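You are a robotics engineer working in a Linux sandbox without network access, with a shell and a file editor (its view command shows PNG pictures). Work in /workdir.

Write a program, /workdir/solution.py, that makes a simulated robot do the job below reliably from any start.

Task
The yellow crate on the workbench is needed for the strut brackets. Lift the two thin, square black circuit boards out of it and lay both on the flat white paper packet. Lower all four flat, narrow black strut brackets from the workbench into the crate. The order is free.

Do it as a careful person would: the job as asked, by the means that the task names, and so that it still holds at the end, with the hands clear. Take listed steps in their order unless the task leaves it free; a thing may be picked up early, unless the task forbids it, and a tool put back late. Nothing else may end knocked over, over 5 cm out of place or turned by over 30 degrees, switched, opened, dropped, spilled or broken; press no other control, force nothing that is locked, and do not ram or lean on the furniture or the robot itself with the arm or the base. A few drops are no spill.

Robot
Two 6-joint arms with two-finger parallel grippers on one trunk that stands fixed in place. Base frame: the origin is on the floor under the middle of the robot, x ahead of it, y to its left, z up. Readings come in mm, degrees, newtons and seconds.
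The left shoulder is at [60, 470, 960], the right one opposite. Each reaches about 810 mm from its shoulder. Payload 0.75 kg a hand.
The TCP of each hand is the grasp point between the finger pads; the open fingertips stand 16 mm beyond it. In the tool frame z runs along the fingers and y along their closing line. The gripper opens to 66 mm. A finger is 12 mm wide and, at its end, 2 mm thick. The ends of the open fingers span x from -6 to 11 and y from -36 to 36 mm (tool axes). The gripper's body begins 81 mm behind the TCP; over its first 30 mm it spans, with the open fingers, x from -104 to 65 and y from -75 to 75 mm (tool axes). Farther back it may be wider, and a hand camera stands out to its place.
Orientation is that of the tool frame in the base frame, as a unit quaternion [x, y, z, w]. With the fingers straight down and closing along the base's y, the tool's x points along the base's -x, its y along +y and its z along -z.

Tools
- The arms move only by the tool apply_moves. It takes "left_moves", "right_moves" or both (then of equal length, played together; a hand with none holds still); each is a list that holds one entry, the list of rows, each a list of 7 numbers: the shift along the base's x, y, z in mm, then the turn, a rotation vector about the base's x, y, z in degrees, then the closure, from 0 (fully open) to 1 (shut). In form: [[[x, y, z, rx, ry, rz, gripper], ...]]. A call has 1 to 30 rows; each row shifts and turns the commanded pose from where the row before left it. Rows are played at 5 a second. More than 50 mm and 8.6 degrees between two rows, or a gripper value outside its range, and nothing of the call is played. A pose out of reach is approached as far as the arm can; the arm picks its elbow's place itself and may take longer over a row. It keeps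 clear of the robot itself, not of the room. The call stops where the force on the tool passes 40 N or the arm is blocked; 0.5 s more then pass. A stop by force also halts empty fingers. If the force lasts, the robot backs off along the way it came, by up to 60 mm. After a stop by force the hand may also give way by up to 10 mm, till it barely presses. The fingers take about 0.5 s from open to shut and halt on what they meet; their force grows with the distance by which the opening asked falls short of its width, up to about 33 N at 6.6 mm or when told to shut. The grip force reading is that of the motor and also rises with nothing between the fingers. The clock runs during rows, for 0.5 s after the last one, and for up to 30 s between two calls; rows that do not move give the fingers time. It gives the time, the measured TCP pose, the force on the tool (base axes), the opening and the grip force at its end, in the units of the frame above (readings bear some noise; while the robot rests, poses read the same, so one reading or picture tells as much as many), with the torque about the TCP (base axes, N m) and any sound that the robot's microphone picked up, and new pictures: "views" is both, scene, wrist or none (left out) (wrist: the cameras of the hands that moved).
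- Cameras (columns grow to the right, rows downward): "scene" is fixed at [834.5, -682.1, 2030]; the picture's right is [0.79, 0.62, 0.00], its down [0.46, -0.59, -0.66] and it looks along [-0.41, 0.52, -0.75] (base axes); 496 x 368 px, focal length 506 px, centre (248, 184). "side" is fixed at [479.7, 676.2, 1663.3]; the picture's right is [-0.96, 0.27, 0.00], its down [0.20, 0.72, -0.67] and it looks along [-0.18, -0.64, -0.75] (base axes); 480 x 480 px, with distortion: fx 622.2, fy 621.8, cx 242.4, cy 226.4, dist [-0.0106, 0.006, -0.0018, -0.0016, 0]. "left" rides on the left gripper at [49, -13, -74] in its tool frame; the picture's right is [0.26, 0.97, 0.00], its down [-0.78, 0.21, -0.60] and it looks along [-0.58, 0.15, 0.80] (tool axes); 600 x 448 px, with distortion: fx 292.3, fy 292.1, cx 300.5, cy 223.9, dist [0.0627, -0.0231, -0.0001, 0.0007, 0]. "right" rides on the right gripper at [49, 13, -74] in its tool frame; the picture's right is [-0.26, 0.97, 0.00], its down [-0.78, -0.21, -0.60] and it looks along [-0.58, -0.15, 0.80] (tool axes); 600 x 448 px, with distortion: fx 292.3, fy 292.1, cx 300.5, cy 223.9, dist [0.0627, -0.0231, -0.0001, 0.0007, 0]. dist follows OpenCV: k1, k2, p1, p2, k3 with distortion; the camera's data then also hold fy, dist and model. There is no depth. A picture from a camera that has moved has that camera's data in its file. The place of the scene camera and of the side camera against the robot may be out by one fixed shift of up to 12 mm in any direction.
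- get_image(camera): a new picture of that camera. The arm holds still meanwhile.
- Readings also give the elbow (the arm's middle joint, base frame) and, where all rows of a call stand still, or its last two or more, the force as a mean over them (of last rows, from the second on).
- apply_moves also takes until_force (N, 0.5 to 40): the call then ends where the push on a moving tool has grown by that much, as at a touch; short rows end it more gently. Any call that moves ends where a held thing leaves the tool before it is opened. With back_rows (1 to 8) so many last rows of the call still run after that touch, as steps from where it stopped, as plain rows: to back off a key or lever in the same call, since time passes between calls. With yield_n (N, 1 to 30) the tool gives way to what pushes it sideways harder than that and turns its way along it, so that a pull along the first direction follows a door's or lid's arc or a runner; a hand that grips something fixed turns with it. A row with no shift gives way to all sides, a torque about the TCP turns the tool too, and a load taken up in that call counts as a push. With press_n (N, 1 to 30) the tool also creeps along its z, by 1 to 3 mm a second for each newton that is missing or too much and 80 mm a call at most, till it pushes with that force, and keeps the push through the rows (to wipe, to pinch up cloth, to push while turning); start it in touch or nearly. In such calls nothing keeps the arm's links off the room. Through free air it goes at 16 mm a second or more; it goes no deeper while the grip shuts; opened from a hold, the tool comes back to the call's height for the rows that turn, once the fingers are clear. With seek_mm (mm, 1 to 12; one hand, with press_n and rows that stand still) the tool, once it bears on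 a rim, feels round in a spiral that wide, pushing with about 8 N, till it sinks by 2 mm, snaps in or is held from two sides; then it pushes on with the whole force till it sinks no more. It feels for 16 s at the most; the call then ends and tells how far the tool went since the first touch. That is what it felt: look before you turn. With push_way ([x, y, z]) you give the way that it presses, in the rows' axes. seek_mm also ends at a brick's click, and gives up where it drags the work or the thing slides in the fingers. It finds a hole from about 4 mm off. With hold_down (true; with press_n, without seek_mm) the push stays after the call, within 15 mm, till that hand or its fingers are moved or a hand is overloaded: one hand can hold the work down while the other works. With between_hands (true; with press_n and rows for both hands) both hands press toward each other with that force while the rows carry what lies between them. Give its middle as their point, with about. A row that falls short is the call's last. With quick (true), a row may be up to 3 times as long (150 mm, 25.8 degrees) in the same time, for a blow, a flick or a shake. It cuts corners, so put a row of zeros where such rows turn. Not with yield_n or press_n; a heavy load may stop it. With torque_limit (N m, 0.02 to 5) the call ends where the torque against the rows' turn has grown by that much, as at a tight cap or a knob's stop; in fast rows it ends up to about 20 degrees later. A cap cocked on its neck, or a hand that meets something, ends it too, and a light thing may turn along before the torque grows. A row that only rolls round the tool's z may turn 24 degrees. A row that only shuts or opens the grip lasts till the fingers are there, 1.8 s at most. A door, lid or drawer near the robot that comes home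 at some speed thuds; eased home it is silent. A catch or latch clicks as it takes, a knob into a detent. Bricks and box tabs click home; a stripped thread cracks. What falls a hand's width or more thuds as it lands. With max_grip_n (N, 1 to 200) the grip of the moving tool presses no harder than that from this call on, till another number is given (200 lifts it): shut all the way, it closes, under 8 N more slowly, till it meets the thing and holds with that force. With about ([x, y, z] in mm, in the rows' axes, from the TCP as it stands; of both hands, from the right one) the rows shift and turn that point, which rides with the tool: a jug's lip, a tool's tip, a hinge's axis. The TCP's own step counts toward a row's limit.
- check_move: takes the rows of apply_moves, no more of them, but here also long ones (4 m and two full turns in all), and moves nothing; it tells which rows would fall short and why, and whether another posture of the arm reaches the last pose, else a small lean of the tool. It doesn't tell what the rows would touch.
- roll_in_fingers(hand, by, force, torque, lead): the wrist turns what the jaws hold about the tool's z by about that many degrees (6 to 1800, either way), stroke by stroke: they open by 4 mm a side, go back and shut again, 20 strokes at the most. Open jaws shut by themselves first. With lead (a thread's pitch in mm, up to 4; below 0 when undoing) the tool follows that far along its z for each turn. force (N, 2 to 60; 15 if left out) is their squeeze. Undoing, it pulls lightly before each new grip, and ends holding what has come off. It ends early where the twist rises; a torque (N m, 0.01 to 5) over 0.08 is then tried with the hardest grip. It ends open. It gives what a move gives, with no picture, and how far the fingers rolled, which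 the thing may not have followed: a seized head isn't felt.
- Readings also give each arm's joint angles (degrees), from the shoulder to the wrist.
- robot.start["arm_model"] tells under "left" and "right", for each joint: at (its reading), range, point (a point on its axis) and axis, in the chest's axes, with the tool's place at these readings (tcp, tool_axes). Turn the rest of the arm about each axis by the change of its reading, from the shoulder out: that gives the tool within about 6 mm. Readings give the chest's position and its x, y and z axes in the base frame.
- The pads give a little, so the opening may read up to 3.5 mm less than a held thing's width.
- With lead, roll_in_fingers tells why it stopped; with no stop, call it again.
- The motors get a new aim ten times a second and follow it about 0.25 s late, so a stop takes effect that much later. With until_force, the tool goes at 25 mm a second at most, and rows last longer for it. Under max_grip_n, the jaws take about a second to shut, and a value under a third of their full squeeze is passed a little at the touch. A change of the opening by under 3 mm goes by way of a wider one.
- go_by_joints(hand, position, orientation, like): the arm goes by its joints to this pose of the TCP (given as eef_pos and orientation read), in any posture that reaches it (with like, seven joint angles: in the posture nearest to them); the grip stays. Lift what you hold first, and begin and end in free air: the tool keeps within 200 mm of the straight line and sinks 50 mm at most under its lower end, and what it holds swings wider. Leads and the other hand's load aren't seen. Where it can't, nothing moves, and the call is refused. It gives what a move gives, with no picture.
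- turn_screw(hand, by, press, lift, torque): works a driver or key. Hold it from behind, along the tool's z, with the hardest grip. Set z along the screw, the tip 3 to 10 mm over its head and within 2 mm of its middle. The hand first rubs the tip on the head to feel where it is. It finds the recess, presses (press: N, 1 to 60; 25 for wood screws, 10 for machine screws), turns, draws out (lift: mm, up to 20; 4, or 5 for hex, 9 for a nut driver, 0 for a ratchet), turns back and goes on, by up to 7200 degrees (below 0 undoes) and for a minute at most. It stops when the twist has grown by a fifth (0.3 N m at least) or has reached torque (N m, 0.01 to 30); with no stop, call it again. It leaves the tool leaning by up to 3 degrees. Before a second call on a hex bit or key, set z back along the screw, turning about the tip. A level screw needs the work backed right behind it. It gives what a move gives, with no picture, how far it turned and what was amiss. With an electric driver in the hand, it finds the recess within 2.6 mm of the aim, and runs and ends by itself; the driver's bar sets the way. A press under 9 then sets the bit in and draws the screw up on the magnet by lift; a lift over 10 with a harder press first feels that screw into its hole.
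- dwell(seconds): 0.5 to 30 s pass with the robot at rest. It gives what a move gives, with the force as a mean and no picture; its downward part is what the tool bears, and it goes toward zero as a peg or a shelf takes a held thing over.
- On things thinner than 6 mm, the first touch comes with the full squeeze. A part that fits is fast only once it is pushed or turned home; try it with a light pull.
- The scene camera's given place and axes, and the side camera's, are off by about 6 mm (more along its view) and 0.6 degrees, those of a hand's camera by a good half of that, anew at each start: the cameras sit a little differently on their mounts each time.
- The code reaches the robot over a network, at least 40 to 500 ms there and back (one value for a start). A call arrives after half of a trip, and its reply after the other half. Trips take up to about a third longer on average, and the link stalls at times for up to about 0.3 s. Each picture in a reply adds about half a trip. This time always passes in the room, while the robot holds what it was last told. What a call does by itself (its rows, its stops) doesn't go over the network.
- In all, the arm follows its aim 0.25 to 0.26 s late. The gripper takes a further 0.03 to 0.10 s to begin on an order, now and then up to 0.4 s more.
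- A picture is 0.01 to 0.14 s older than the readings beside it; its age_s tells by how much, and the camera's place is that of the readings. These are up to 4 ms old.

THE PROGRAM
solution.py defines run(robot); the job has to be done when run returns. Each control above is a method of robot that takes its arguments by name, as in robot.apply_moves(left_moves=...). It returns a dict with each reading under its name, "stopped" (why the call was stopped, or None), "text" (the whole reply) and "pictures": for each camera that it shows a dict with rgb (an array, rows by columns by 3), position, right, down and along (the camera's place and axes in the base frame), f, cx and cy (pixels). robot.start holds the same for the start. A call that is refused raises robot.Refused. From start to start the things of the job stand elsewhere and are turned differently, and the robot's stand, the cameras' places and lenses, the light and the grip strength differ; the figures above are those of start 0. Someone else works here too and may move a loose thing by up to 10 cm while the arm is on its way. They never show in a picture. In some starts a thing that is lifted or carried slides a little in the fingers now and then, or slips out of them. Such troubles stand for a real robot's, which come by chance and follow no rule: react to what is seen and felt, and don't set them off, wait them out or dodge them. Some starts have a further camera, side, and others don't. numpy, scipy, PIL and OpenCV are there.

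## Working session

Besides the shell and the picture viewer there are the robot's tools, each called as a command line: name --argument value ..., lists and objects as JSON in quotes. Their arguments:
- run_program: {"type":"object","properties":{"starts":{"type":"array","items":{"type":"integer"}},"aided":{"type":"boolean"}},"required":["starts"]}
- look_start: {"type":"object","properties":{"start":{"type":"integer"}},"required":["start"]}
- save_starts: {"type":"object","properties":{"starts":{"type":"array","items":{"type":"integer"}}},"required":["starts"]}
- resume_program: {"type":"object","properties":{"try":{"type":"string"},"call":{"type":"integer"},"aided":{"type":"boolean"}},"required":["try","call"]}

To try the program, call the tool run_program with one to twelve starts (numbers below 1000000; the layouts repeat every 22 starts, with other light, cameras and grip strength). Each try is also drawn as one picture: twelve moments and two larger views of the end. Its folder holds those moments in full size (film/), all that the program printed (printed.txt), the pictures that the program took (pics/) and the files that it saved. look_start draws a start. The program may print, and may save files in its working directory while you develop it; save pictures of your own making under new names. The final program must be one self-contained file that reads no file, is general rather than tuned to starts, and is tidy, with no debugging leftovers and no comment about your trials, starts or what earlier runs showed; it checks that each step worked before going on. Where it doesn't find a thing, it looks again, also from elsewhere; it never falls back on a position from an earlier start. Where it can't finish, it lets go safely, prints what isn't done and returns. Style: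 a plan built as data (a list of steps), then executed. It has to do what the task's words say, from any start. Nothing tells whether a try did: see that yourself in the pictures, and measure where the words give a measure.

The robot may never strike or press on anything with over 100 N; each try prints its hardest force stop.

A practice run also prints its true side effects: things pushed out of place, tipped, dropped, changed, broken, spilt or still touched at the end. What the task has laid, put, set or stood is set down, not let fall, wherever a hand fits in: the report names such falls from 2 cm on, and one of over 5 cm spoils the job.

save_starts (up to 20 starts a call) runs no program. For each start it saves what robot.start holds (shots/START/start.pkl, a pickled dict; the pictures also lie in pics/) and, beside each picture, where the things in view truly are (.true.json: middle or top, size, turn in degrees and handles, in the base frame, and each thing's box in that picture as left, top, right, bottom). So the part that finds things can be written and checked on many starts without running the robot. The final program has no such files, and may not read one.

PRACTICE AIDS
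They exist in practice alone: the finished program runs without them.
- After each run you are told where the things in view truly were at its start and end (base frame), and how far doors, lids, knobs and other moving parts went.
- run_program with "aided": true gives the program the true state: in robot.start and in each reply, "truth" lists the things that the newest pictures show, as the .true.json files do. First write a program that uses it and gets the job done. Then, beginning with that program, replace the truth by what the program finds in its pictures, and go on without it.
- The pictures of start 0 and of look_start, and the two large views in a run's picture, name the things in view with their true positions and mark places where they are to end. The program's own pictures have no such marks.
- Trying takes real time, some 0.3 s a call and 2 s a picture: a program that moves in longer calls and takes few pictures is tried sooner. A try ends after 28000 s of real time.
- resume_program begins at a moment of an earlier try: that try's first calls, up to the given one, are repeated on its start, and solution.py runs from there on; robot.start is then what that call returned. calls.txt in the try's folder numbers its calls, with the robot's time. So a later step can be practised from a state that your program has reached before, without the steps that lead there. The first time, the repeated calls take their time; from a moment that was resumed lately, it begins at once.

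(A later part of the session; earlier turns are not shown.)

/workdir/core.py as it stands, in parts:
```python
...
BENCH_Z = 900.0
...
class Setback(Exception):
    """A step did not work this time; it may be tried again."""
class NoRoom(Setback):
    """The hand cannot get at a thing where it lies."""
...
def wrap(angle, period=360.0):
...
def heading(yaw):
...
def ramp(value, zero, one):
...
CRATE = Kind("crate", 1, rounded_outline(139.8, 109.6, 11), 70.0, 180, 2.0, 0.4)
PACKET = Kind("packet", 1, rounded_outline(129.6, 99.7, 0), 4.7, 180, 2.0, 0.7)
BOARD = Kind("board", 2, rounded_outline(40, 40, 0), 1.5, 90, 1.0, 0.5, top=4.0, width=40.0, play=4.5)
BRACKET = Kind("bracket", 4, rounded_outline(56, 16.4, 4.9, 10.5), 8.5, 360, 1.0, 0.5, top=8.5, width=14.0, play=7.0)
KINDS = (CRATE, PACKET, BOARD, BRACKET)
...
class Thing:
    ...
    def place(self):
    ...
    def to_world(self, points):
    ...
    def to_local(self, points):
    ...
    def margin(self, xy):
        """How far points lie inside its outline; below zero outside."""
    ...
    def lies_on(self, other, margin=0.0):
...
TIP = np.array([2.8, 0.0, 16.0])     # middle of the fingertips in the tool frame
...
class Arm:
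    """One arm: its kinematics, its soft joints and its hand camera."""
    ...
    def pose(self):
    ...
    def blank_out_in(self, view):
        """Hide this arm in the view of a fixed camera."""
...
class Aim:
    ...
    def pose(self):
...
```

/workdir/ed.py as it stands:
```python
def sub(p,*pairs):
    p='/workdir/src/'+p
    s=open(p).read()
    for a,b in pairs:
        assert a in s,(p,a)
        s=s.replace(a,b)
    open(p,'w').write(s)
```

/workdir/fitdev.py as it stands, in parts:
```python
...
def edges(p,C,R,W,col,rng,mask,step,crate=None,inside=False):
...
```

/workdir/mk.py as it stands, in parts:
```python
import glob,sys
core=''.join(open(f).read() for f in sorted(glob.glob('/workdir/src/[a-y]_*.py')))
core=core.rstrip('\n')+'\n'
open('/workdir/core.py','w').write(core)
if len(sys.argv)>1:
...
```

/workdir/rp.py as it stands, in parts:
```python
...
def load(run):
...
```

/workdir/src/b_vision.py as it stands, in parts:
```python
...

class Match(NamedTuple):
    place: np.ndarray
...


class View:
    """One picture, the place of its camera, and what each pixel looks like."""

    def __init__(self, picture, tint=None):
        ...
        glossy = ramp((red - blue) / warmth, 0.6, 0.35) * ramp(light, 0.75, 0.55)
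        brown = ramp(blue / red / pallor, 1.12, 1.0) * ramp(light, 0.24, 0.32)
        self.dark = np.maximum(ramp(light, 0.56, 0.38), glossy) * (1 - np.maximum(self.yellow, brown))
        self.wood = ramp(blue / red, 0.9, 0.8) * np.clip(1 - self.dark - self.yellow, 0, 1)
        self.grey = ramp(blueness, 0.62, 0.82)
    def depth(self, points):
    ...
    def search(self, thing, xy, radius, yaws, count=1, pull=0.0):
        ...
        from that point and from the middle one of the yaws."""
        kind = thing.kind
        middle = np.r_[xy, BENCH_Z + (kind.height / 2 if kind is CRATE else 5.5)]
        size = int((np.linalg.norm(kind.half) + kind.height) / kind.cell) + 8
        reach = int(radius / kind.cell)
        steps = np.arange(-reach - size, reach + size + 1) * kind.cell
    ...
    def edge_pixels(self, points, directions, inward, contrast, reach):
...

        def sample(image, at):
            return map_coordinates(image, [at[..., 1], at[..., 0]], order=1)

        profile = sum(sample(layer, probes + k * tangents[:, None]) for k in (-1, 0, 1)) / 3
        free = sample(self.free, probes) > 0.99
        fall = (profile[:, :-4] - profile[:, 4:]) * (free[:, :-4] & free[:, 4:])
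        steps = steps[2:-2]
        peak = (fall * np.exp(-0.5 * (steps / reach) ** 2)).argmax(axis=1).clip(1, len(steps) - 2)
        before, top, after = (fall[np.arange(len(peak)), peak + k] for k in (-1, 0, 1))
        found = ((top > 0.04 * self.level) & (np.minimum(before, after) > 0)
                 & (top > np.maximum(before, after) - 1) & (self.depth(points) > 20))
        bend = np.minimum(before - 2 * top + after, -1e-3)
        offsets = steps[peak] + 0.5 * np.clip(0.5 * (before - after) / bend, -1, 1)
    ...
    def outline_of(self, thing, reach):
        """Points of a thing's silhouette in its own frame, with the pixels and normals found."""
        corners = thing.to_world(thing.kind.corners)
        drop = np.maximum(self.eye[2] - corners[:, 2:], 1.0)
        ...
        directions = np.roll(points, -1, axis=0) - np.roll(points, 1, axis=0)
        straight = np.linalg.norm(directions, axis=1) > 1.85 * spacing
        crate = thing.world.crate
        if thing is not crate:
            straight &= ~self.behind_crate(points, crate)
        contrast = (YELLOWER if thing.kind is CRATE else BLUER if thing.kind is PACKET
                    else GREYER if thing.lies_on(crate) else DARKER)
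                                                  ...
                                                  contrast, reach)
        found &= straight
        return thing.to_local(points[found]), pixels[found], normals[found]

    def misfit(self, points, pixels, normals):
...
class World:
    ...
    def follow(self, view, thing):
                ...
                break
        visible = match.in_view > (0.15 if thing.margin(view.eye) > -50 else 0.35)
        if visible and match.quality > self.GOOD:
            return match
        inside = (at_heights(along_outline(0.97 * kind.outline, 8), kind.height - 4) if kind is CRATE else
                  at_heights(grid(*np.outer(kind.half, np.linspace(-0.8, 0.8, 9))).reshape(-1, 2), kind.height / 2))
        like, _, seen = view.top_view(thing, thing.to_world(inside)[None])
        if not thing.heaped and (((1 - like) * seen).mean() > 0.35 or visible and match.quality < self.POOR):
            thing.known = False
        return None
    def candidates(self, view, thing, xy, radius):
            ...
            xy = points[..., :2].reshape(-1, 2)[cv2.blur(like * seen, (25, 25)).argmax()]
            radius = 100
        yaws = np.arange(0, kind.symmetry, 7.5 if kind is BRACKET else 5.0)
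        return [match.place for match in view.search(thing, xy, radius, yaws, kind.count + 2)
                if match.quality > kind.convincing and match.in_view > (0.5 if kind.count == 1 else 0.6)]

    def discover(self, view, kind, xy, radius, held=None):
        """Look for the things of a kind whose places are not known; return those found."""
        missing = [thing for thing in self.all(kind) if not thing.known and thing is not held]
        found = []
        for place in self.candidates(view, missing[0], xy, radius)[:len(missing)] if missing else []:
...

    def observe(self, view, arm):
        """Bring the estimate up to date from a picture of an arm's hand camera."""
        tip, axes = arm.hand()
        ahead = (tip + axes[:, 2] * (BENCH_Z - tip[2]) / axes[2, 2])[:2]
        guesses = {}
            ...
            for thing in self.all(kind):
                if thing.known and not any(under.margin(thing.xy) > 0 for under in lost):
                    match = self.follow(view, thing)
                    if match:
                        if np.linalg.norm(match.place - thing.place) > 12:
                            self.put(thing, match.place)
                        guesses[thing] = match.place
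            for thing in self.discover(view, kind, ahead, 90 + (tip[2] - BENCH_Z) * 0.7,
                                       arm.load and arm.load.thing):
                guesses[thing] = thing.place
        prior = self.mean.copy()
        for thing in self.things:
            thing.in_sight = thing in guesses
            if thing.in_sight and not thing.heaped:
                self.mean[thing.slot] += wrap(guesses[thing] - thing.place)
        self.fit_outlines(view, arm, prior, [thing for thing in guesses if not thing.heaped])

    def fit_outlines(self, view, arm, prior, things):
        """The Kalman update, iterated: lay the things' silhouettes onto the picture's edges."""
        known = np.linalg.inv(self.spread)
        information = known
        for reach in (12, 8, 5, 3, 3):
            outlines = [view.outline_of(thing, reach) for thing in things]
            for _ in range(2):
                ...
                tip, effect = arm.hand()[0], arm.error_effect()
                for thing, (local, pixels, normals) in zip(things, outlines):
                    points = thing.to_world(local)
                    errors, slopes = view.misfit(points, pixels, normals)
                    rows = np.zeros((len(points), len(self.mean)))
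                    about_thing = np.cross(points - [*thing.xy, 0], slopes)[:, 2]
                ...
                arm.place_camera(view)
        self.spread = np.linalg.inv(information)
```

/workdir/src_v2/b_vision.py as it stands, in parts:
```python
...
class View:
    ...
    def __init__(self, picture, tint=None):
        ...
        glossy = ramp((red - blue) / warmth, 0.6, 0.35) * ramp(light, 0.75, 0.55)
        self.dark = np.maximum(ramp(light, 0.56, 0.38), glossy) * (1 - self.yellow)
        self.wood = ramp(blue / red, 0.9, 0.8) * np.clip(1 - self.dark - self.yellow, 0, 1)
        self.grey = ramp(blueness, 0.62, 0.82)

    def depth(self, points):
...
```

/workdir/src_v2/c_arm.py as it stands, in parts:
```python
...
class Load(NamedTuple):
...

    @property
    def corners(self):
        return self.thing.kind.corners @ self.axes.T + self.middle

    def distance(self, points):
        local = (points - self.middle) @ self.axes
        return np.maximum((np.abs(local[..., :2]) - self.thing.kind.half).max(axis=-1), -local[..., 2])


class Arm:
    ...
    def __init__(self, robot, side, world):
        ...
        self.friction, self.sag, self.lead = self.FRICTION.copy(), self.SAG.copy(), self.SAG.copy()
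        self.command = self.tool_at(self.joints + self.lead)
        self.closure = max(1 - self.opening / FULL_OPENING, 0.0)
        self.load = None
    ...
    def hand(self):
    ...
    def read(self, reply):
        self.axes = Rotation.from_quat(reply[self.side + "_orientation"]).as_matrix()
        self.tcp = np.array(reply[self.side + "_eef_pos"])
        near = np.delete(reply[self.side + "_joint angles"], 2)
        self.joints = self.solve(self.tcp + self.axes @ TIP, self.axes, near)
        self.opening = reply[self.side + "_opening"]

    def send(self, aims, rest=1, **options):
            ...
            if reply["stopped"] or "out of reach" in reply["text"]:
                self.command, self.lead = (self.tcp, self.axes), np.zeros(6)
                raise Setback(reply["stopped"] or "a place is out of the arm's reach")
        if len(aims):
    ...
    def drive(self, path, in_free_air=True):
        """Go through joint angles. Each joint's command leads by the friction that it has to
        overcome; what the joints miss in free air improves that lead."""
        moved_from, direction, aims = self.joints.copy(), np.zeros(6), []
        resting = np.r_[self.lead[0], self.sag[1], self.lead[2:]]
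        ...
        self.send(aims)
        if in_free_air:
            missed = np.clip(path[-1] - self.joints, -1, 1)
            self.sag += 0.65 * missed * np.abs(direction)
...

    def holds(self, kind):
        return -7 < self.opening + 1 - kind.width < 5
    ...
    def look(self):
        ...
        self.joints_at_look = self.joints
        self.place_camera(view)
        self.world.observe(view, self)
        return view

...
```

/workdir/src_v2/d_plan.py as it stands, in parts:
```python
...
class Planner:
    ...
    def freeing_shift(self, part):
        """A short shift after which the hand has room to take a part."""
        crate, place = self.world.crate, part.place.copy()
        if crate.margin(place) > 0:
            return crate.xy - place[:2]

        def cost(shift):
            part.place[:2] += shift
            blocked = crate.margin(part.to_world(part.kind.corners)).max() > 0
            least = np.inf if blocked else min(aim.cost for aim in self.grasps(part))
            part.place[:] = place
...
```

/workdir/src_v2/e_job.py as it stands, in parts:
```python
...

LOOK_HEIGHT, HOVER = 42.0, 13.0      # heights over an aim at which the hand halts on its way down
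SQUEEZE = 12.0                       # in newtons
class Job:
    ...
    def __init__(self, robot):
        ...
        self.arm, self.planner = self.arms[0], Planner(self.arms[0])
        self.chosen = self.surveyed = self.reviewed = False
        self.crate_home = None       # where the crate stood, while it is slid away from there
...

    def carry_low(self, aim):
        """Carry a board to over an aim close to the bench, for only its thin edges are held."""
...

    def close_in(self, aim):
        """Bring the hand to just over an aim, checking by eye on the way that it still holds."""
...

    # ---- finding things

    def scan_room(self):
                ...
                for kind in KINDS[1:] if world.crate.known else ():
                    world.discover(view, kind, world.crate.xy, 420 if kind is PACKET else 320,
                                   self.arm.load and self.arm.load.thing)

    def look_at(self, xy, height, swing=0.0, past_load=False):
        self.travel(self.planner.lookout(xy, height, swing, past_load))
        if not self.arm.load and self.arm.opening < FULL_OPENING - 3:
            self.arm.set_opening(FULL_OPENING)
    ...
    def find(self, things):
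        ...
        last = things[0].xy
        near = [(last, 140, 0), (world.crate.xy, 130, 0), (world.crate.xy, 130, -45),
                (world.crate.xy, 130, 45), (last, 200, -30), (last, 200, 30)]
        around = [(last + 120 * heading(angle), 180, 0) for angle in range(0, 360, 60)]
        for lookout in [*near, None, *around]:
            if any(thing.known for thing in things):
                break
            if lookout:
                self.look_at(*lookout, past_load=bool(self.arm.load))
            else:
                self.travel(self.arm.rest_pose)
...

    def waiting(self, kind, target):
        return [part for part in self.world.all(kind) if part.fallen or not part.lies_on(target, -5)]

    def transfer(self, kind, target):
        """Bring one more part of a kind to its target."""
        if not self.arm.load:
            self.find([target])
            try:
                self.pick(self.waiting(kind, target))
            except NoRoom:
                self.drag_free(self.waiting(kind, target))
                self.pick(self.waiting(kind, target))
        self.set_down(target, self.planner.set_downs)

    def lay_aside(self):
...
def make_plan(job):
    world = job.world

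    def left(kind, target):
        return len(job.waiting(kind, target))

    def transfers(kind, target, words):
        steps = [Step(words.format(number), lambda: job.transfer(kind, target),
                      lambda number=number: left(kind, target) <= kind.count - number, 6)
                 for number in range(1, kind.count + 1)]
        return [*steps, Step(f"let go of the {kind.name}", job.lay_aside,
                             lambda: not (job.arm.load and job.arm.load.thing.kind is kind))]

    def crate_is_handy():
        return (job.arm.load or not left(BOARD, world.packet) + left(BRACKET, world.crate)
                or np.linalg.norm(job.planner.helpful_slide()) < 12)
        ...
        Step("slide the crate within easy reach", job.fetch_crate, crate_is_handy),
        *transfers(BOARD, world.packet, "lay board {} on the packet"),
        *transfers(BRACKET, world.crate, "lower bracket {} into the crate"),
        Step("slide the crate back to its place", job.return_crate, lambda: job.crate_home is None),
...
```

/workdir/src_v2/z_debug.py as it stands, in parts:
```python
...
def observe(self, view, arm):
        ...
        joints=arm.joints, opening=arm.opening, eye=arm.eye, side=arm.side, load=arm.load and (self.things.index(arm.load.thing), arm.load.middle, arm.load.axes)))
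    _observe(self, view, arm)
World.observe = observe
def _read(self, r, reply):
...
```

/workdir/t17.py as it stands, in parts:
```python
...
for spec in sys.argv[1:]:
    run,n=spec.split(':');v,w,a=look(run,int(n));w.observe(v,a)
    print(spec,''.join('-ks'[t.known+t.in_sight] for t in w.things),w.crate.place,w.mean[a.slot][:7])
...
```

View /workdir/v/s.png

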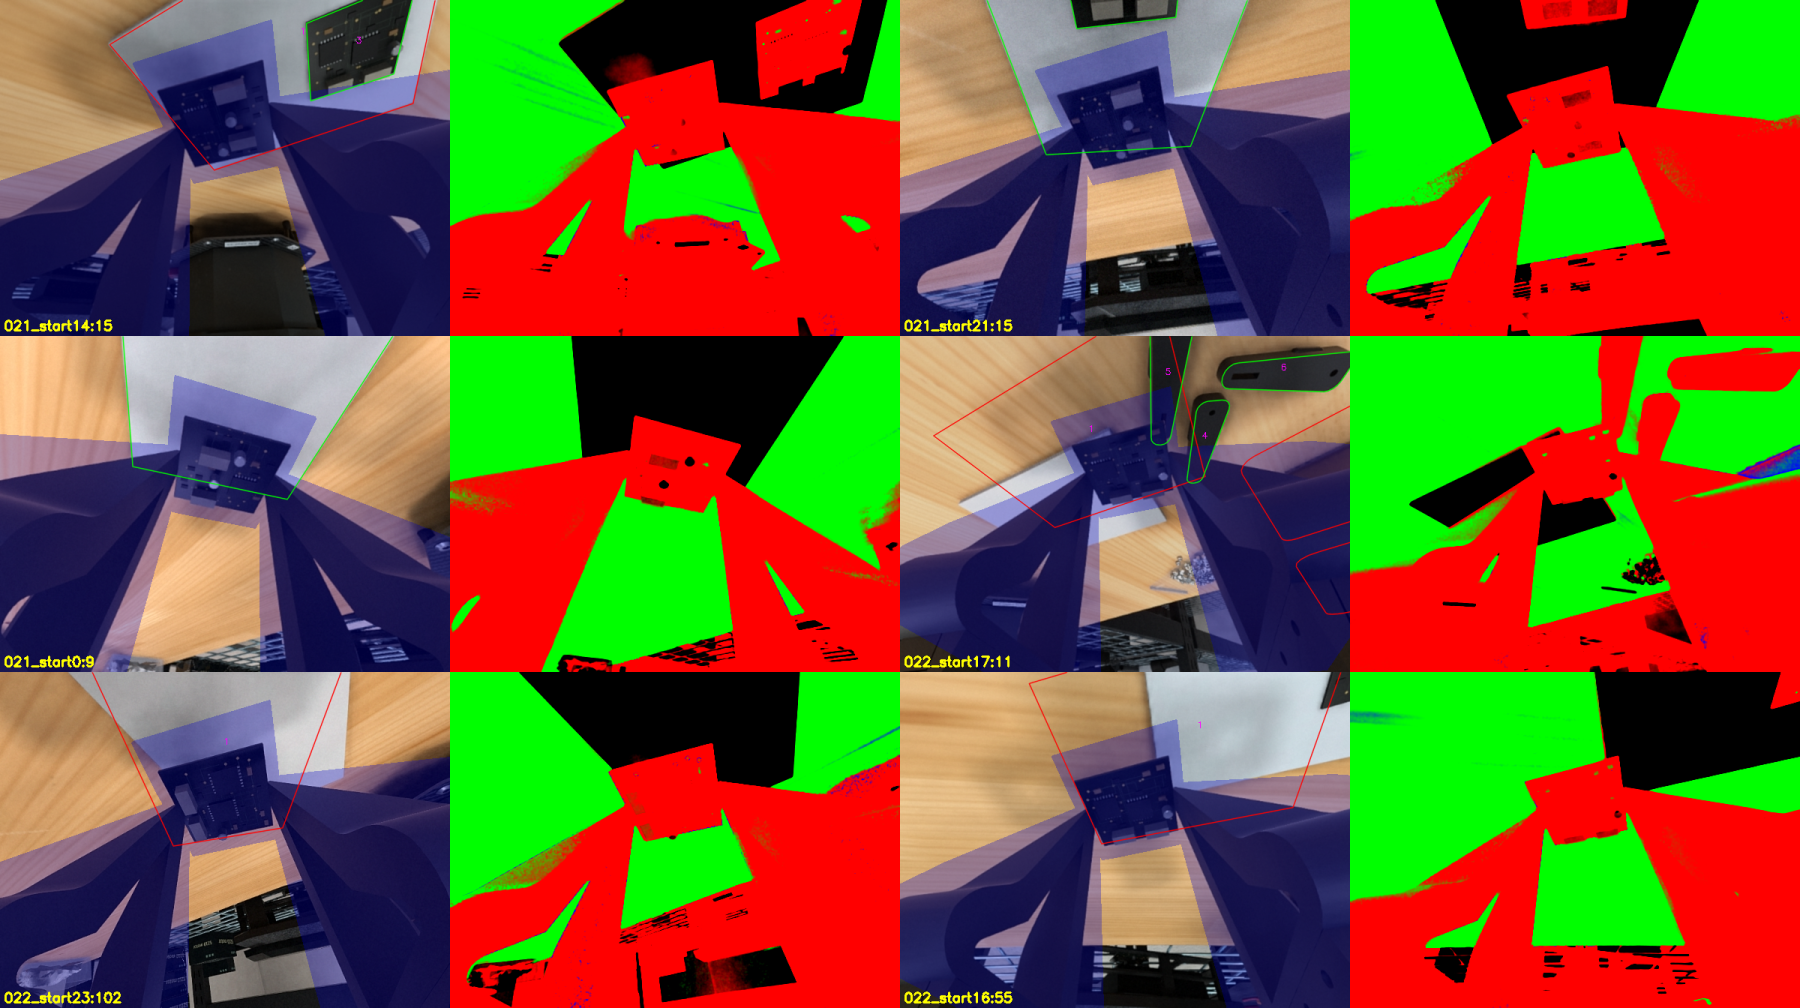

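```bash
cd /workdir && python3 - <<'E'
from ed import sub
sub('b_vision.py',
("""class View:
""","""class Outline(NamedTuple):
    points: np.ndarray   # points of a thing's silhouette, in its own frame, whose edges were found
    pixels: np.ndarray
    normals: np.ndarray
    expected: int        # how many points were in view


class View:
"""),
("""        \"\"\"Points of a thing's silhouette in its own frame, with the pixels and normals found.\"\"\"
""","""        \"\"\"The edges in the picture, up to so many pixels from a thing's expected silhouette.\"\"\"
"""),
("""        straight = np.linalg.norm(directions, axis=1) > 1.85 * spacing
        crate = thing.world.crate
        if thing is not crate:
            straight &= ~self.behind_crate(points, crate)
""","""        usable = ((np.linalg.norm(directions, axis=1) > 1.85 * spacing) & (self.depth(points) > 20)
                  & (sample_at(self.free, self.project(points)) > 0.99))
        crate = thing.world.crate
        if thing is not crate:
            usable &= ~self.behind_crate(points, crate)
"""),
("""        found &= straight
        return thing.to_local(points[found]), pixels[found], normals[found]
""","""        found &= usable
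        return Outline(thing.to_local(points[found]), pixels[found], normals[found], usable.sum())
"""),
("""
        def sample(image, at):
            return map_coordinates(image, [at[..., 1], at[..., 0]], order=1)

        profile = sum(sample(layer, probes + k * tangents[:, None]) for k in (-1, 0, 1)) / 3
        free = sample(self.free, probes) > 0.99
""","""        profile = sum(sample_at(layer, probes + k * tangents[:, None]) for k in (-1, 0, 1)) / 3
        free = sample_at(self.free, probes) > 0.99
"""),
("""        found = ((top > 0.04 * self.level) & (np.minimum(before, after) > 0)
                 & (top > np.maximum(before, after) - 1) & (self.depth(points) > 20))
""","""        found = ((top > 0.04 * self.level) & (np.minimum(before, after) > 0)
                 & (top > np.maximum(before, after) - 1))
"""),
("""class Match(NamedTuple):""","""def sample_at(image, pixels):
    return map_coordinates(image, [pixels[..., 1], pixels[..., 0]], order=1)


class Match(NamedTuple):"""),
("""        visible = match.in_view > (0.15 if thing.margin(view.eye) > -50 else 0.35)
        if visible and match.quality > self.GOOD:
            return match
""","""        beside = -thing.margin(view.eye)
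        visible = match.in_view > (0.35 if beside > 50 else 0.08 if kind.count == 1 else 0.15)
        if visible and match.quality > self.GOOD:
            return match
        if thing.heaped or beside > view.eye[2] - BENCH_Z:
            return None
"""),
("""        if not thing.heaped and (((1 - like) * seen).mean() > 0.35 or visible and match.quality < self.POOR):
""","""        if ((1 - like) * seen).mean() > 0.35 or visible and match.quality < self.POOR:
"""),
("""        kind = thing.kind
        if kind is CRATE:
            steps""","""        kind = thing.kind
        yaws = np.arange(0, kind.symmetry, 7.5 if kind is BRACKET else 5.0)
        if kind is CRATE:
            steps"""),
("""            radius = 100
        yaws = np.arange(0, kind.symmetry, 7.5 if kind is BRACKET else 5.0)
        return [match.place for match in view.search(thing, xy, radius, yaws, kind.count + 2)
""","""            for radius in (100, 40, 20):         # its silhouette depends on where it is sought
                xy = view.search(thing, xy, radius, yaws)[0].place[:2]
        return [match.place for match in view.search(thing, xy, radius, yaws, 2 * kind.count - 1)
"""),
("""    def discover(self, view, kind, xy, radius, held=None):
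        \"\"\"Look for the things of a kind whose places are not known; return those found.\"\"\"
        missing = [thing for thing in self.all(kind) if not thing.known and thing is not held]
""","""    def discover(self, view, kind, xy, radius, left_out=()):
        \"\"\"Look for the things of a kind whose places are not known; return those found.\"\"\"
        missing = [thing for thing in self.all(kind) if not thing.known and thing not in left_out]
"""),
("""    def observe(self, view, arm):
        \"\"\"Bring the estimate up to date from a picture of an arm's hand camera.\"\"\"
        tip, axes = arm.hand()
""","""    def observe(self, view, arm, left_out=()):
        \"\"\"Bring the estimate up to date from a picture of an arm's hand camera. If a match is
        not borne out by the edges, do it again without that thing.\"\"\"
        before = self.mean.copy(), self.spread.copy(), [thing.known for thing in self.things]
        arm.place_camera(view)
        guesses = self.recognise(view, arm, left_out)
        prior = self.mean.copy()
        for thing in self.things:
            thing.in_sight = thing in guesses
            if thing.in_sight and not thing.heaped:
                self.mean[thing.slot] += wrap(guesses[thing] - thing.place)
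        support = self.fit_outlines(view, arm, prior, [thing for thing in guesses if not thing.heaped])
        false = [thing for thing in (self.crate, self.packet) if support.get(thing, 1) < 0.55]
        if false:
            self.mean, self.spread, known = before
            for thing, was_known in zip(self.things, known):
                thing.known = was_known
            self.observe(view, arm, (*left_out, *false))

    def recognise(self, view, arm, left_out):
        \"\"\"The rough places of the things that a hand picture shows.\"\"\"
        tip, axes = arm.hand()
"""),
("""                if thing.known and not any(under.margin(thing.xy) > 0 for under in lost):
                    match = self.follow(view, thing)
                    if match:
                        if np.linalg.norm(match.place - thing.place) > 12:
                            self.put(thing, match.place)
                        guesses[thing] = match.place
            for thing in self.discover(view, kind, ahead, 90 + (tip[2] - BENCH_Z) * 0.7,
                                       arm.load and arm.load.thing):
                guesses[thing] = thing.place
        prior = self.mean.copy()
        for thing in self.things:
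            thing.in_sight = thing in guesses
            if thing.in_sight and not thing.heaped:
                self.mean[thing.slot] += wrap(guesses[thing] - thing.place)
        self.fit_outlines(view, arm, prior, [thing for thing in guesses if not thing.heaped])
""","""                if not thing.known or thing in left_out or any(under.margin(thing.xy) > 0 for under in lost):
                    continue
                if match := self.follow(view, thing):
                    if np.linalg.norm(match.place - thing.place) > 12:
                        self.put(thing, match.place)
                    guesses[thing] = match.place
            for thing in self.discover(view, kind, ahead, 90 + (tip[2] - BENCH_Z) * 0.7, left_out):
                guesses[thing] = thing.place.copy()
        return guesses
"""),
("""        \"\"\"The Kalman update, iterated: lay the things' silhouettes onto the picture's edges.\"\"\"
        known = np.linalg.inv(self.spread)
        information = known
""","""        \"\"\"The Kalman update, iterated: lay the things' silhouettes onto the picture's edges.
        Return for each thing the share of its silhouette that ends up on an edge.\"\"\"
        information = known = np.linalg.inv(self.spread)
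        support = {}
"""),
("""                for thing, (local, pixels, normals) in zip(things, outlines):
                    points = thing.to_world(local)
                    errors, slopes = view.misfit(points, pixels, normals)
""","""                for thing, outline in zip(things, outlines):
                    points = thing.to_world(outline.points)
                    errors, slopes = view.misfit(points, outline.pixels, outline.normals)
                    support[thing] = (np.abs(errors) < 1.5).sum() / max(outline.expected, 1)
"""),
("""        self.spread = np.linalg.inv(information)
""","""        self.spread = np.linalg.inv(information)
        return support
"""))
sub('c_arm.py',
("""    def distance(self, points):
        local = (points - self.middle) @ self.axes
        return np.maximum((np.abs(local[..., :2]) - self.thing.kind.half).max(axis=-1), -local[..., 2])
""","""    def distance(self, points):
        \"\"\"How far points are from it, allowing for its sinking in the fingers.\"\"\"
        local = (points - self.middle) @ self.axes
        return np.maximum((np.abs(local[..., :2]) - self.thing.kind.half).max(axis=-1), -local[..., 2] - 8)
"""),
("""        self.command = self.tool_at(self.joints + self.lead)
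        self.closure""","""        self.command, self.command_is_sure = self.tool_at(self.joints + self.lead), True
        self.closure"""),
("""                self.command, self.lead = (self.tcp, self.axes), np.zeros(6)
""","""                self.lead, self.command_is_sure = self.sag.copy(), False
                self.command = self.tool_at(self.joints + self.lead)
"""),
("""        overcome; what the joints miss in free air improves that lead.\"\"\"
""","""        overcome; what the joints miss in free air improves that lead. After a stop, which resets
        the command, it tells instead where the command stands.\"\"\"
"""),
("""        if in_free_air:
            missed""","""        if in_free_air and not self.command_is_sure:
            self.lead, self.command_is_sure = aims[-1] - path[-1], True
            self.command = self.tool_at(self.joints + self.lead)
        elif in_free_air:
            missed"""),
("""        self.axes = Rotation.from_quat(reply[self.side + "_orientation"]).as_matrix()
        self.tcp = np.array(reply[self.side + "_eef_pos"])
        near = np.delete(reply[self.side + "_joint angles"], 2)
        self.joints = self.solve(self.tcp + self.axes @ TIP, self.axes, near)
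""","""        axes = Rotation.from_quat(reply[self.side + "_orientation"]).as_matrix()
        near = np.delete(reply[self.side + "_joint angles"], 2)
        self.joints = self.solve(reply[self.side + "_eef_pos"] + axes @ TIP, axes, near)
"""),
("""        self.place_camera(view)
        self.world.observe(view, self)
""","""        self.world.observe(view, self, self.held)
"""),
("""    def holds(self, kind):""","""    @property
    def held(self):
        return [self.load.thing] if self.load else []

    def holds(self, kind):"""))
sub('d_plan.py',
("""        crate, place = self.world.crate, part.place.copy()
        if crate.margin(place) > 0:
            return crate.xy - place[:2]

        def cost(shift):
            part.place[:2] += shift
            blocked = crate.margin(part.to_world(part.kind.corners)).max() > 0
""","""        crate, packet, place = self.world.crate, self.world.packet, part.place.copy()
        if crate.margin(place) > 0:
            return crate.xy - place[:2]
        in_the_way = [crate] if packet.margin(place) > 0 else [crate, packet]

        def cost(shift):
            part.place[:2] += shift
            corners = part.to_world(part.kind.corners)
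            blocked = any(thing.margin(corners).max() > 0 for thing in in_the_way)
"""))
s=open('src/e_job.py').read()
a=s.index('    def close_in(self, aim):');b=s.index('    # ---- finding things')
s=s[:a]+'''    def sees(self, thing):
        self.arm.look()
        return thing.in_sight

    def close_in(self, aim):
        """Bring the hand to just over an aim, unless the camera shows that the aim is stale."""
        arm, anchor = self.arm, aim.anchor
        if anchor.kind is PACKET:
            self.carry_low(aim)
        else:
            self.travel(self.way_up_from(aim)[-1])
        if not arm.load:
            arm.set_opening(aim.opening)
        seen = self.sees(anchor)
        if not arm.load and not aim.stale:
            self.descend(aim, LOOK_HEIGHT)
            seen = self.sees(anchor)
            if not aim.stale:
                self.hover(aim)
                seen |= self.sees(anchor)
        anchor.known &= seen
        if not aim.stale:
            self.descend(aim, LOOK_HEIGHT)
            self.hover(aim)
        return not aim.stale

    def approach(self, things, aims_at):
        """Choose the best aim at some things and go to it; choose anew if they have moved."""
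        crate = self.world.crate
        for attempt in range(4):
            thing = self.find(things)[0]
            if thing.lies_on(crate, -5):
                self.look_at(crate.xy, 135)
            elif attempt:
                self.look_at(thing.xy, 135, past_load=True)
            self.find([crate])
            aims = [aim for thing in self.find(things) for aim in aims_at(thing)]
            aim = min(aims, key=lambda aim: aim.cost)
            if aim.cost > FEASIBLE:
                raise NoRoom(f"the hand has no room at the {aim.anchor.kind.name}")
            if self.close_in(aim):
                return aim
        raise Setback(f"the {things[0].kind.name} keeps turning up elsewhere")

'''+s[b:]
open('src/e_job.py','w').write(s)
sub('e_job.py',
("""LOOK_HEIGHT, HOVER = 42.0, 13.0 ""","""LOOK_HEIGHT, HOVER = 41.0, 13.0 """),
("""    def carry_low(self, aim):""","""    def hover(self, aim):
        self.descend(aim, HOVER + 7)
        self.arm.settle(aim.pose, HOVER)

    def carry_low(self, aim):"""),
("""        self.chosen = self.surveyed""","""        self.targets = {BOARD: self.world.packet, BRACKET: self.world.crate}
        self.chosen = self.surveyed"""),
("""                    world.discover(view, kind, world.crate.xy, 420 if kind is PACKET else 320,
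                                   self.arm.load and self.arm.load.thing)
""","""                    world.discover(view, kind, world.crate.xy, 420 if kind is PACKET else 320, self.arm.held)
"""),
("""        self.travel(self.planner.lookout(xy, height, swing, past_load))
""","""        self.travel(self.planner.lookout(xy, height, swing, past_load and self.arm.load))
"""),
("""        near = [(last, 140, 0), (world.crate.xy, 130, 0), (world.crate.xy, 130, -45),
                (world.crate.xy, 130, 45), (last, 200, -30), (last, 200, 30)]
        around = [(last + 120 * heading(angle), 180, 0) for angle in range(0, 360, 60)]
        for lookout in [*near, None, *around]:
            if any(thing.known for thing in things):
                break
            if lookout:
                self.look_at(*lookout, past_load=bool(self.arm.load))
""","""        lookouts = [(last, 160, 0), *[(world.crate.xy, 130, swing) for swing in (0, -45, 45)],
                    (last, 200, -30), (last, 200, 30),
                    *[(last + 120 * heading(angle), 180, 0) for angle in range(0, 360, 60)]]
        lookouts.insert(1 if self.arm.load else 6, None)     # a load hides much from the hand camera
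        for lookout in lookouts:
            if any(thing.known for thing in things):
                break
            if lookout:
                self.look_at(*lookout, past_load=True)
"""),
("""    def waiting(self, kind, target):
        return [part for part in self.world.all(kind) if part.fallen or not part.lies_on(target, -5)]

    def transfer(self, kind, target):
        \"\"\"Bring one more part of a kind to its target.\"\"\"
        if not self.arm.load:
            self.find([target])
            try:
                self.pick(self.waiting(kind, target))
            except NoRoom:
                self.drag_free(self.waiting(kind, target))
                self.pick(self.waiting(kind, target))
        self.set_down(target, self.planner.set_downs)
""","""    def waiting(self, kind):
        return [part for part in self.world.all(kind)
                if part.fallen or not part.lies_on(self.targets[kind], -5)]

    def fetch(self, kind):
        \"\"\"Pick up a part that waits, unless a fresh look shows that it is at its target after all.\"\"\"
        self.find([self.targets[kind]])
        if self.waiting(kind):
            self.find(self.waiting(kind))
        if any(part.known for part in self.waiting(kind)):
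            try:
                self.pick(self.waiting(kind))
            except NoRoom:
                self.drag_free(self.waiting(kind))
                raise

    def transfer(self, kind):
        \"\"\"Bring one more part to its target.\"\"\"
        if not self.arm.load:
            self.fetch(kind)
        for part in self.arm.held:
            self.set_down(self.targets[part.kind], self.planner.set_downs)
"""),
("""    world = job.world

    def left(kind, target):
        return len(job.waiting(kind, target))

    def transfers(kind, target, words):
        steps = [Step(words.format(number), lambda: job.transfer(kind, target),
                      lambda number=number: left(kind, target) <= kind.count - number, 6)
""","""    def transfers(kind, words):
        steps = [Step(words.format(number), lambda: job.transfer(kind),
                      lambda number=number: len(job.waiting(kind)) <= kind.count - number, 8)
"""),
("""        return [*steps, Step(f"let go of the {kind.name}", job.lay_aside,
                             lambda: not (job.arm.load and job.arm.load.thing.kind is kind))]
""","""        return [*steps, Step(f"let go of the {kind.name}", job.lay_aside,
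                             lambda: all(part.kind is not kind for part in job.arm.held))]
"""),
("""not left(BOARD, world.packet) + left(BRACKET, world.crate)""","""not job.waiting(BOARD) + job.waiting(BRACKET)"""),
("""BOARD, world.packet, "lay""","""BOARD, "lay"""),
("""BRACKET, world.crate, "lower""","""BRACKET, "lower"""))
sub('z_debug.py',
("""def observe(self, view, arm):
    DBG""","""def observe(self, view, arm, left_out=()):
    if any(t.kind.count == 1 for t in left_out):
        P('  distrust', [t.kind.name for t in left_out]); return _observe(self, view, arm, left_out)
    DBG"""),
("    _observe(self, view, arm)\n","    _observe(self, view, arm, left_out)\n"))
E
python3 mk.py && sed -i 's/w.observe(v,a)/w.observe(v,a,a.held)/' t17.py t16.py t15.py && python3 t17.py 022_start17:4 020_start24:4 022_start17:6 022_start8:29 021_start14:15 022_start23:102 && grep -n "waiting\|transfer\|observe\|discover" src/z_*.py | head
```

```text
022_start17:4 skssssss [388.2  -19.33   0.38] [-0.09 -0.01 -0.03  0.21  0.28 -0.83  0.38]
020_start24:4 skssssss [395.24 -21.46   0.3 ] [-0.3  -0.51  0.87  0.56 -1.72  0.14 -1.04]
022_start17:6 sssskkkk [390.48 -19.5   -0.34] [-0.08 -0.09  0.03  0.25  0.3  -0.79  0.36]
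022_start8:29 -kskk--k [447.19  25.16   5.77] [-1.17 -0.46  0.64  2.39 -1.25  1.7  -0.14]
021_start14:15 ks-skkkk [389.64 -20.82   0.54] [-0.83  0.4  -0.41  1.09  0.89 -4.24  2.4 ]
022_start23:102 kk--kkkk [442.35 -64.37   1.26] [-0.64  0.62 -1.3   1.86 -0.42  1.51  0.26]
src/z_debug.py:25:_observe = World.observe
src/z_debug.py:26:def observe(self, view, arm, left_out=()):
src/z_debug.py:28:        P('  distrust', [t.kind.name for t in left_out]); return _observe(self, view, arm, left_out)
src/z_debug.py:31:    _observe(self, view, arm, left_out)
src/z_debug.py:32:World.observe = observe
src/z_debug.py:46:    for t in found: P('  discovered', t.kind.name, self.things.index(t), t.place)
src/z_debug.py:47:_wrap(World, 'discover', _disc)
src/z_drop.py:25:_observe = World.observe
src/z_drop.py:26:def observe(self, view, arm):
src/z_drop.py:29:    _observe(self, view, arm)
```

View /workdir/v/s.png

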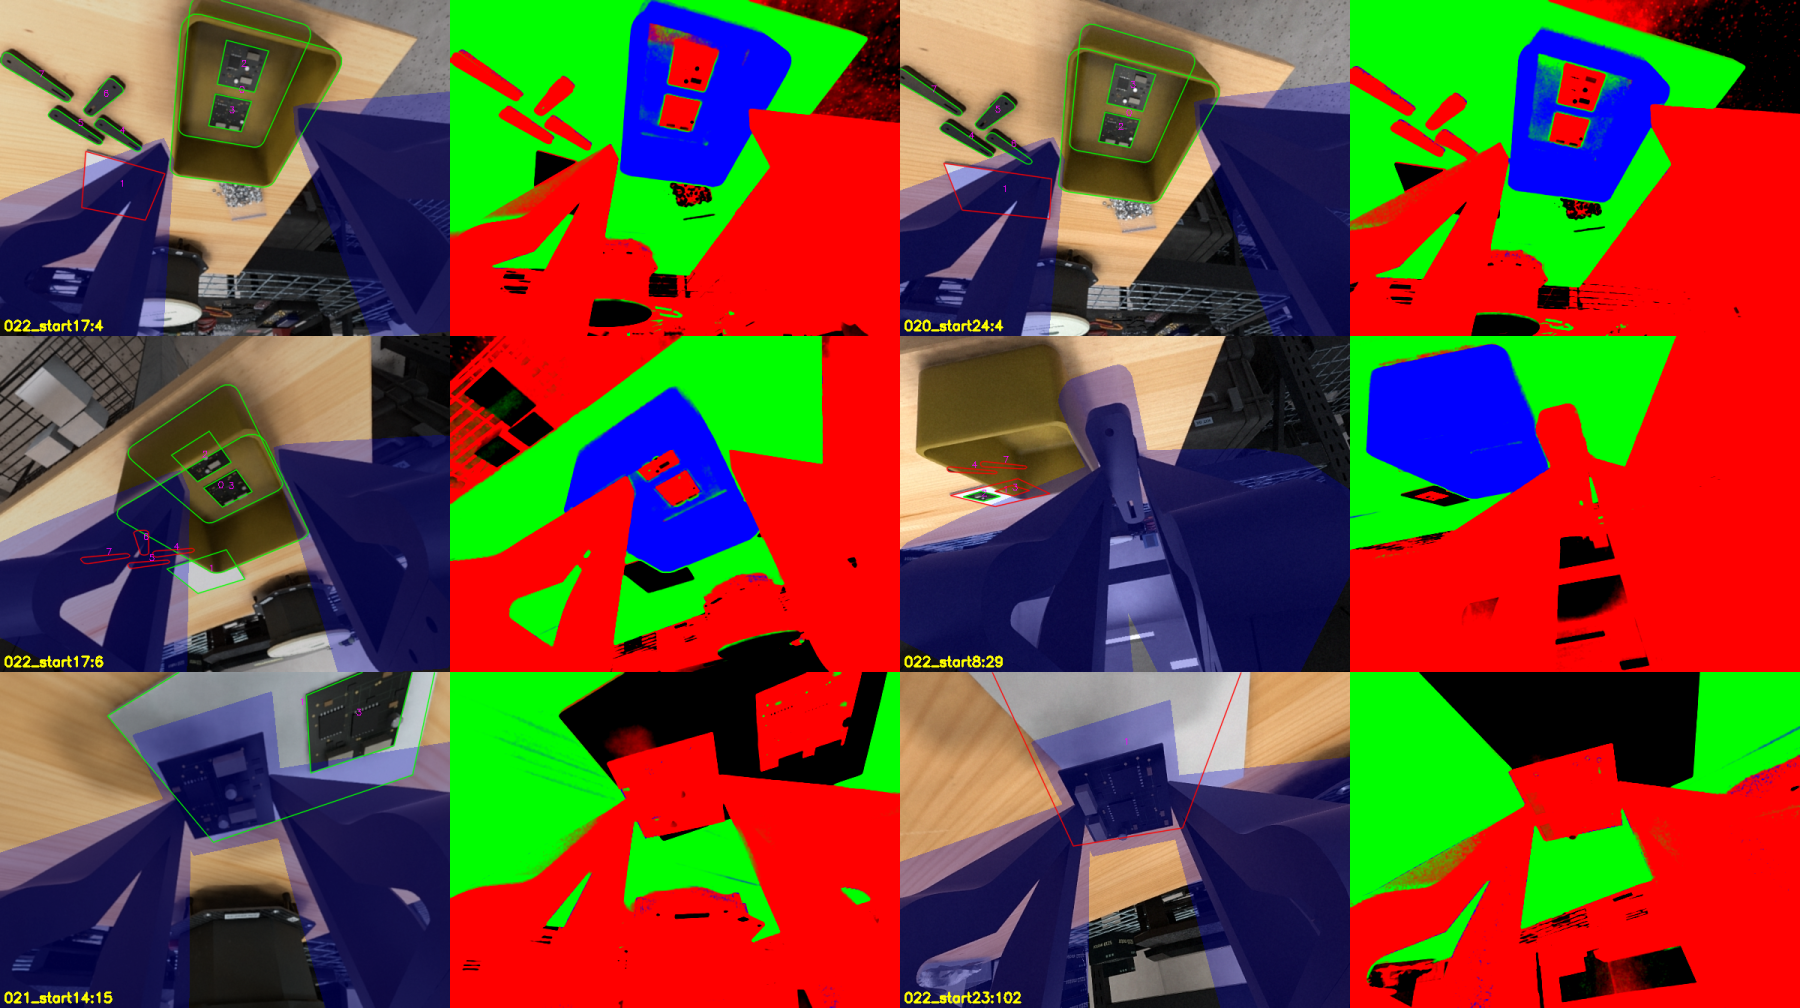

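```bash
cd /workdir && python3 - <<'E'
from ed import sub
sub('b_vision.py',("yaws, 2 * kind.count - 1)","yaws, kind.count + 2)"))
E
python3 mk.py && cat > t18.py <<'E'
import pickle,sys,importlib,numpy as np
C=importlib.import_module(sys.argv[1])
from truths import things
NAMES={'yellow crate':'crate','white packet':'packet','square sensor board':'board','strut bracket':'bracket'}
class R: pass
S={}
for s in range(40):
    st=pickle.load(open(f'shots/{s}/start.pkl','rb'));r=R();r.start=st;T=things(s)
    for cam in('scene','side'):
        if cam not in st['pictures']: continue
        w=C.World();arms=[C.Arm(r,h,w) for h in('left','right')]
        v=C.View(st['pictures'][cam])
        for a in arms: a.blank_out_in(v)
        w.discover(v,C.CRATE,np.array([450,0]),600)
        if w.crate.known:
            for k in C.KINDS[1:]: w.discover(v,k,w.crate.xy,420 if k is C.PACKET else 320)
        for t in w.things:
            c=[x for x in T if NAMES.get(x['name'])==t.kind.name]
            d=S.setdefault((cam,t.kind.name),dict(ok=0,miss=0,wrong=[],yaw=[]))
            if not t.known: d['miss']+=1;continue
            x=min(c,key=lambda x:np.linalg.norm(x['centre'][:2]-t.xy))
            e=np.linalg.norm(t.xy-x['centre'][:2]);a=abs(C.wrap(t.place[2]-x['yaw']-(0 if t.kind is C.BRACKET else 90),min(t.kind.symmetry,180)))
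            if e>45 or (t.kind.count==1 and a>15): d['wrong'].append((s,int(e),int(a)))
            else: d['ok']+=1;d['yaw'].append((e,a))
for k,d in S.items(): print(sys.argv[1],k,d['ok'],d['miss'],d['wrong'],np.percentile(d['yaw'],[50,100],axis=0).round().tolist() if d['yaw'] else '')
E
(python3 t18.py core > v/a.txt & python3 t18.py core_v2 > v/b.txt; wait); cat v/b.txt v/a.txt
```

```text
core_v2 ('scene', 'crate') 40 0 [] [[12.0, 0.0], [39.0, 5.0]]
core_v2 ('scene', 'packet') 39 1 [] [[8.0, 2.0], [32.0, 3.0]]
core_v2 ('scene', 'board') 10 70 [] [[8.0, 0.0], [35.0, 0.0]]
core_v2 ('scene', 'bracket') 107 53 [] [[9.0, 2.0], [40.0, 86.0]]
core_v2 ('side', 'crate') 40 0 [] [[8.0, 0.0], [24.0, 5.0]]
core_v2 ('side', 'packet') 38 2 [] [[7.0, 2.0], [16.0, 3.0]]
core_v2 ('side', 'board') 13 67 [] [[6.0, 0.0], [14.0, 0.0]]
core_v2 ('side', 'bracket') 141 19 [] [[7.0, 2.0], [21.0, 9.0]]
core ('scene', 'crate') 40 0 [] [[12.0, 0.0], [38.0, 5.0]]
core ('scene', 'packet') 39 1 [] [[8.0, 2.0], [32.0, 3.0]]
core ('scene', 'board') 9 71 [] [[8.0, 0.0], [35.0, 0.0]]
core ('scene', 'bracket') 32 128 [] [[9.0, 2.0], [20.0, 86.0]]
core ('side', 'crate') 40 0 [] [[9.0, 0.0], [24.0, 5.0]]
core ('side', 'packet') 38 2 [] [[7.0, 2.0], [16.0, 3.0]]
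core ('side', 'board') 13 67 [] [[6.0, 0.0], [14.0, 0.0]]
core ('side', 'bracket') 89 70 [(4, 112, 61)] [[7.0, 2.0], [23.0, 9.0]]
```

```bash
cd /workdir && cat > t19.py <<'E'
# replays: which looks lose or distrust things; are set-down targets in sight
from rp import *
import glob,sys
part=int(sys.argv[1]);N=0
_o=World.observe
def o(self,v,a,lo=()):
    if any(t.kind.count==1 for t in lo): print(run,n,'distrust',[t.kind.name for t in lo],'load',bool(a.load))
    _o(self,v,a,lo)
World.observe=o
for i,f in enumerate(sorted(glob.glob('runs/*/looks.pkl'))):
    run=f.split('/')[1]
    if run[:3] not in ('009','010','021') or i%2!=part: continue
    L,K=load(run)
    for n in range(1,len(K or [])+1):
        if n>5 and not K[n-1]['load'] and n%3: continue
        v,w,a=look(run,n);N+=1
        was=[t.known for t in w.things]
        w.observe(v,a,a.held)
        lost=[t.kind.name for k,t in enumerate(w.things) if was[k] and not t.known]
        if lost: print(run,n,'lost',lost,'load',bool(a.load),a.pose.round())
        if a.load:
            t=w.crate if a.load.thing.kind is BRACKET else w.packet
            z=a.pose[2]
            if (abs(z-995)<12 if t is w.crate else z<950) and t.margin(a.pose)>-10 and not t.in_sight: print(run,n,'target unseen',t.kind.name,a.pose.round())
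        if n==4 and not (w.crate.known and w.packet.known): print(run,'survey',''.join('-ks'[t.known+t.in_sight] for t in w.things))
print('looks',N)
E
(python3 t19.py 0 & python3 t19.py 1; wait)
```

```text
010_start8 49 target unseen crate [463. -41. 991.  -0.  28.   2.]
021_start14 22 lost ['bracket'] load True [415. -37. 947.   2.  12.  -0.]
looks 261
009_start1 30 lost ['bracket'] load True [469. -77. 947.   2.  12.   1.]
009_start1 50 lost ['bracket'] load True [460. -78. 946.   3.  11.  -0.]
009_start5 26 lost ['bracket'] load True [415. -26. 948.   2.  13.   2.]
010_start21 31 lost ['bracket'] load True [472. -88. 949.   2.  13.  -2.]
010_start7 26 lost ['bracket'] load True [412. -28. 949.   2.  14.   1.]
010_start9 26 lost ['bracket'] load True [416. -31. 947.   3.  13.   1.]
021_start13 42 target unseen crate [418.  -8. 992.   1.  21.   7.]
021_start21 22 lost ['bracket'] load True [473. -87. 947.   2.  12.  -0.]
looks 323
```

```bash
cd /workdir && python3 - <<'E'
from ed import sub
sub('b_vision.py',
("""        brown = ramp(blue / red / pallor, 1.12, 1.0) * ramp(light, 0.24, 0.32)
        self.dark = np.maximum(ramp(light, 0.56, 0.38), glossy) * (1 - np.maximum(self.yellow, brown))
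""","""        self.dark = np.maximum(ramp(light, 0.56, 0.38), glossy) * (1 - self.yellow)
        if self.eye[2] < BENCH_Z + 500:      # from near by, the hue tells shaded wood from black
            self.dark *= 1 - ramp(blue / red / pallor, 1.12, 1.0) * ramp(light, 0.24, 0.32)
"""))
E
python3 mk.py && python3 t17.py 010_start8:49 021_start13:42 021_start13:41 021_start14:22 && cat > t20.py <<'E'
from rp import *
for run,n in(('010_start8',49),('021_start13',42)):
    v,w,a=look(run,n);t=w.crate;p=t.place
    print(v.eye,p)
    for _ in range(3):
        m=v.search(t,p[:2],24,p[2]+np.arange(-4,5)*2.,pull=0.002)[0];print(m);p=m.place
E
python3 t20.py
```

```text
010_start8:49 kkkkk-sk [442.76 -14.24  -0.48] [-1.08 -0.15  0.35  2.28 -1.21  1.7   1.22]
021_start13:42 kkkkk-sk [387.01 -13.14  -0.07] [-1.7  -0.51  0.5   3.56  0.78  0.67  1.01]
021_start13:41 skkks-ks [387.   -13.14  -0.08] [-1.7  -0.51  0.5   3.56  0.78  0.67  1.01]
021_start14:22 kkkk--kk [389.14 -20.59   0.74] [-0.79  0.06 -0.02  0.99  0.74 -4.29  1.2 ]
[ 381.96  -32.02 1048.18] [442.76 -14.24  -0.48]
Match(place=array([442.76, -14.24,  -0.48]), quality=np.float32(0.88954353), in_view=np.float32(0.26964703))
Match(place=array([442.76, -14.24,  -0.48]), quality=np.float32(0.88954353), in_view=np.float32(0.26964703))
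Match(place=array([442.76, -14.24,  -0.48]), quality=np.float32(0.88954353), in_view=np.float32(0.26964703))
[ 340.1    -7.61 1061.44] [387.01 -13.14  -0.07]
Match(place=array([387.01, -13.14,  -0.07]), quality=np.float32(0.4185701), in_view=np.float32(0.26662287))
Match(place=array([387.01, -13.14,  -0.07]), quality=np.float32(0.4185701), in_view=np.float32(0.26662287))
Match(place=array([387.01, -13.14,  -0.07]), quality=np.float32(0.4185701), in_view=np.float32(0.26662287))
```

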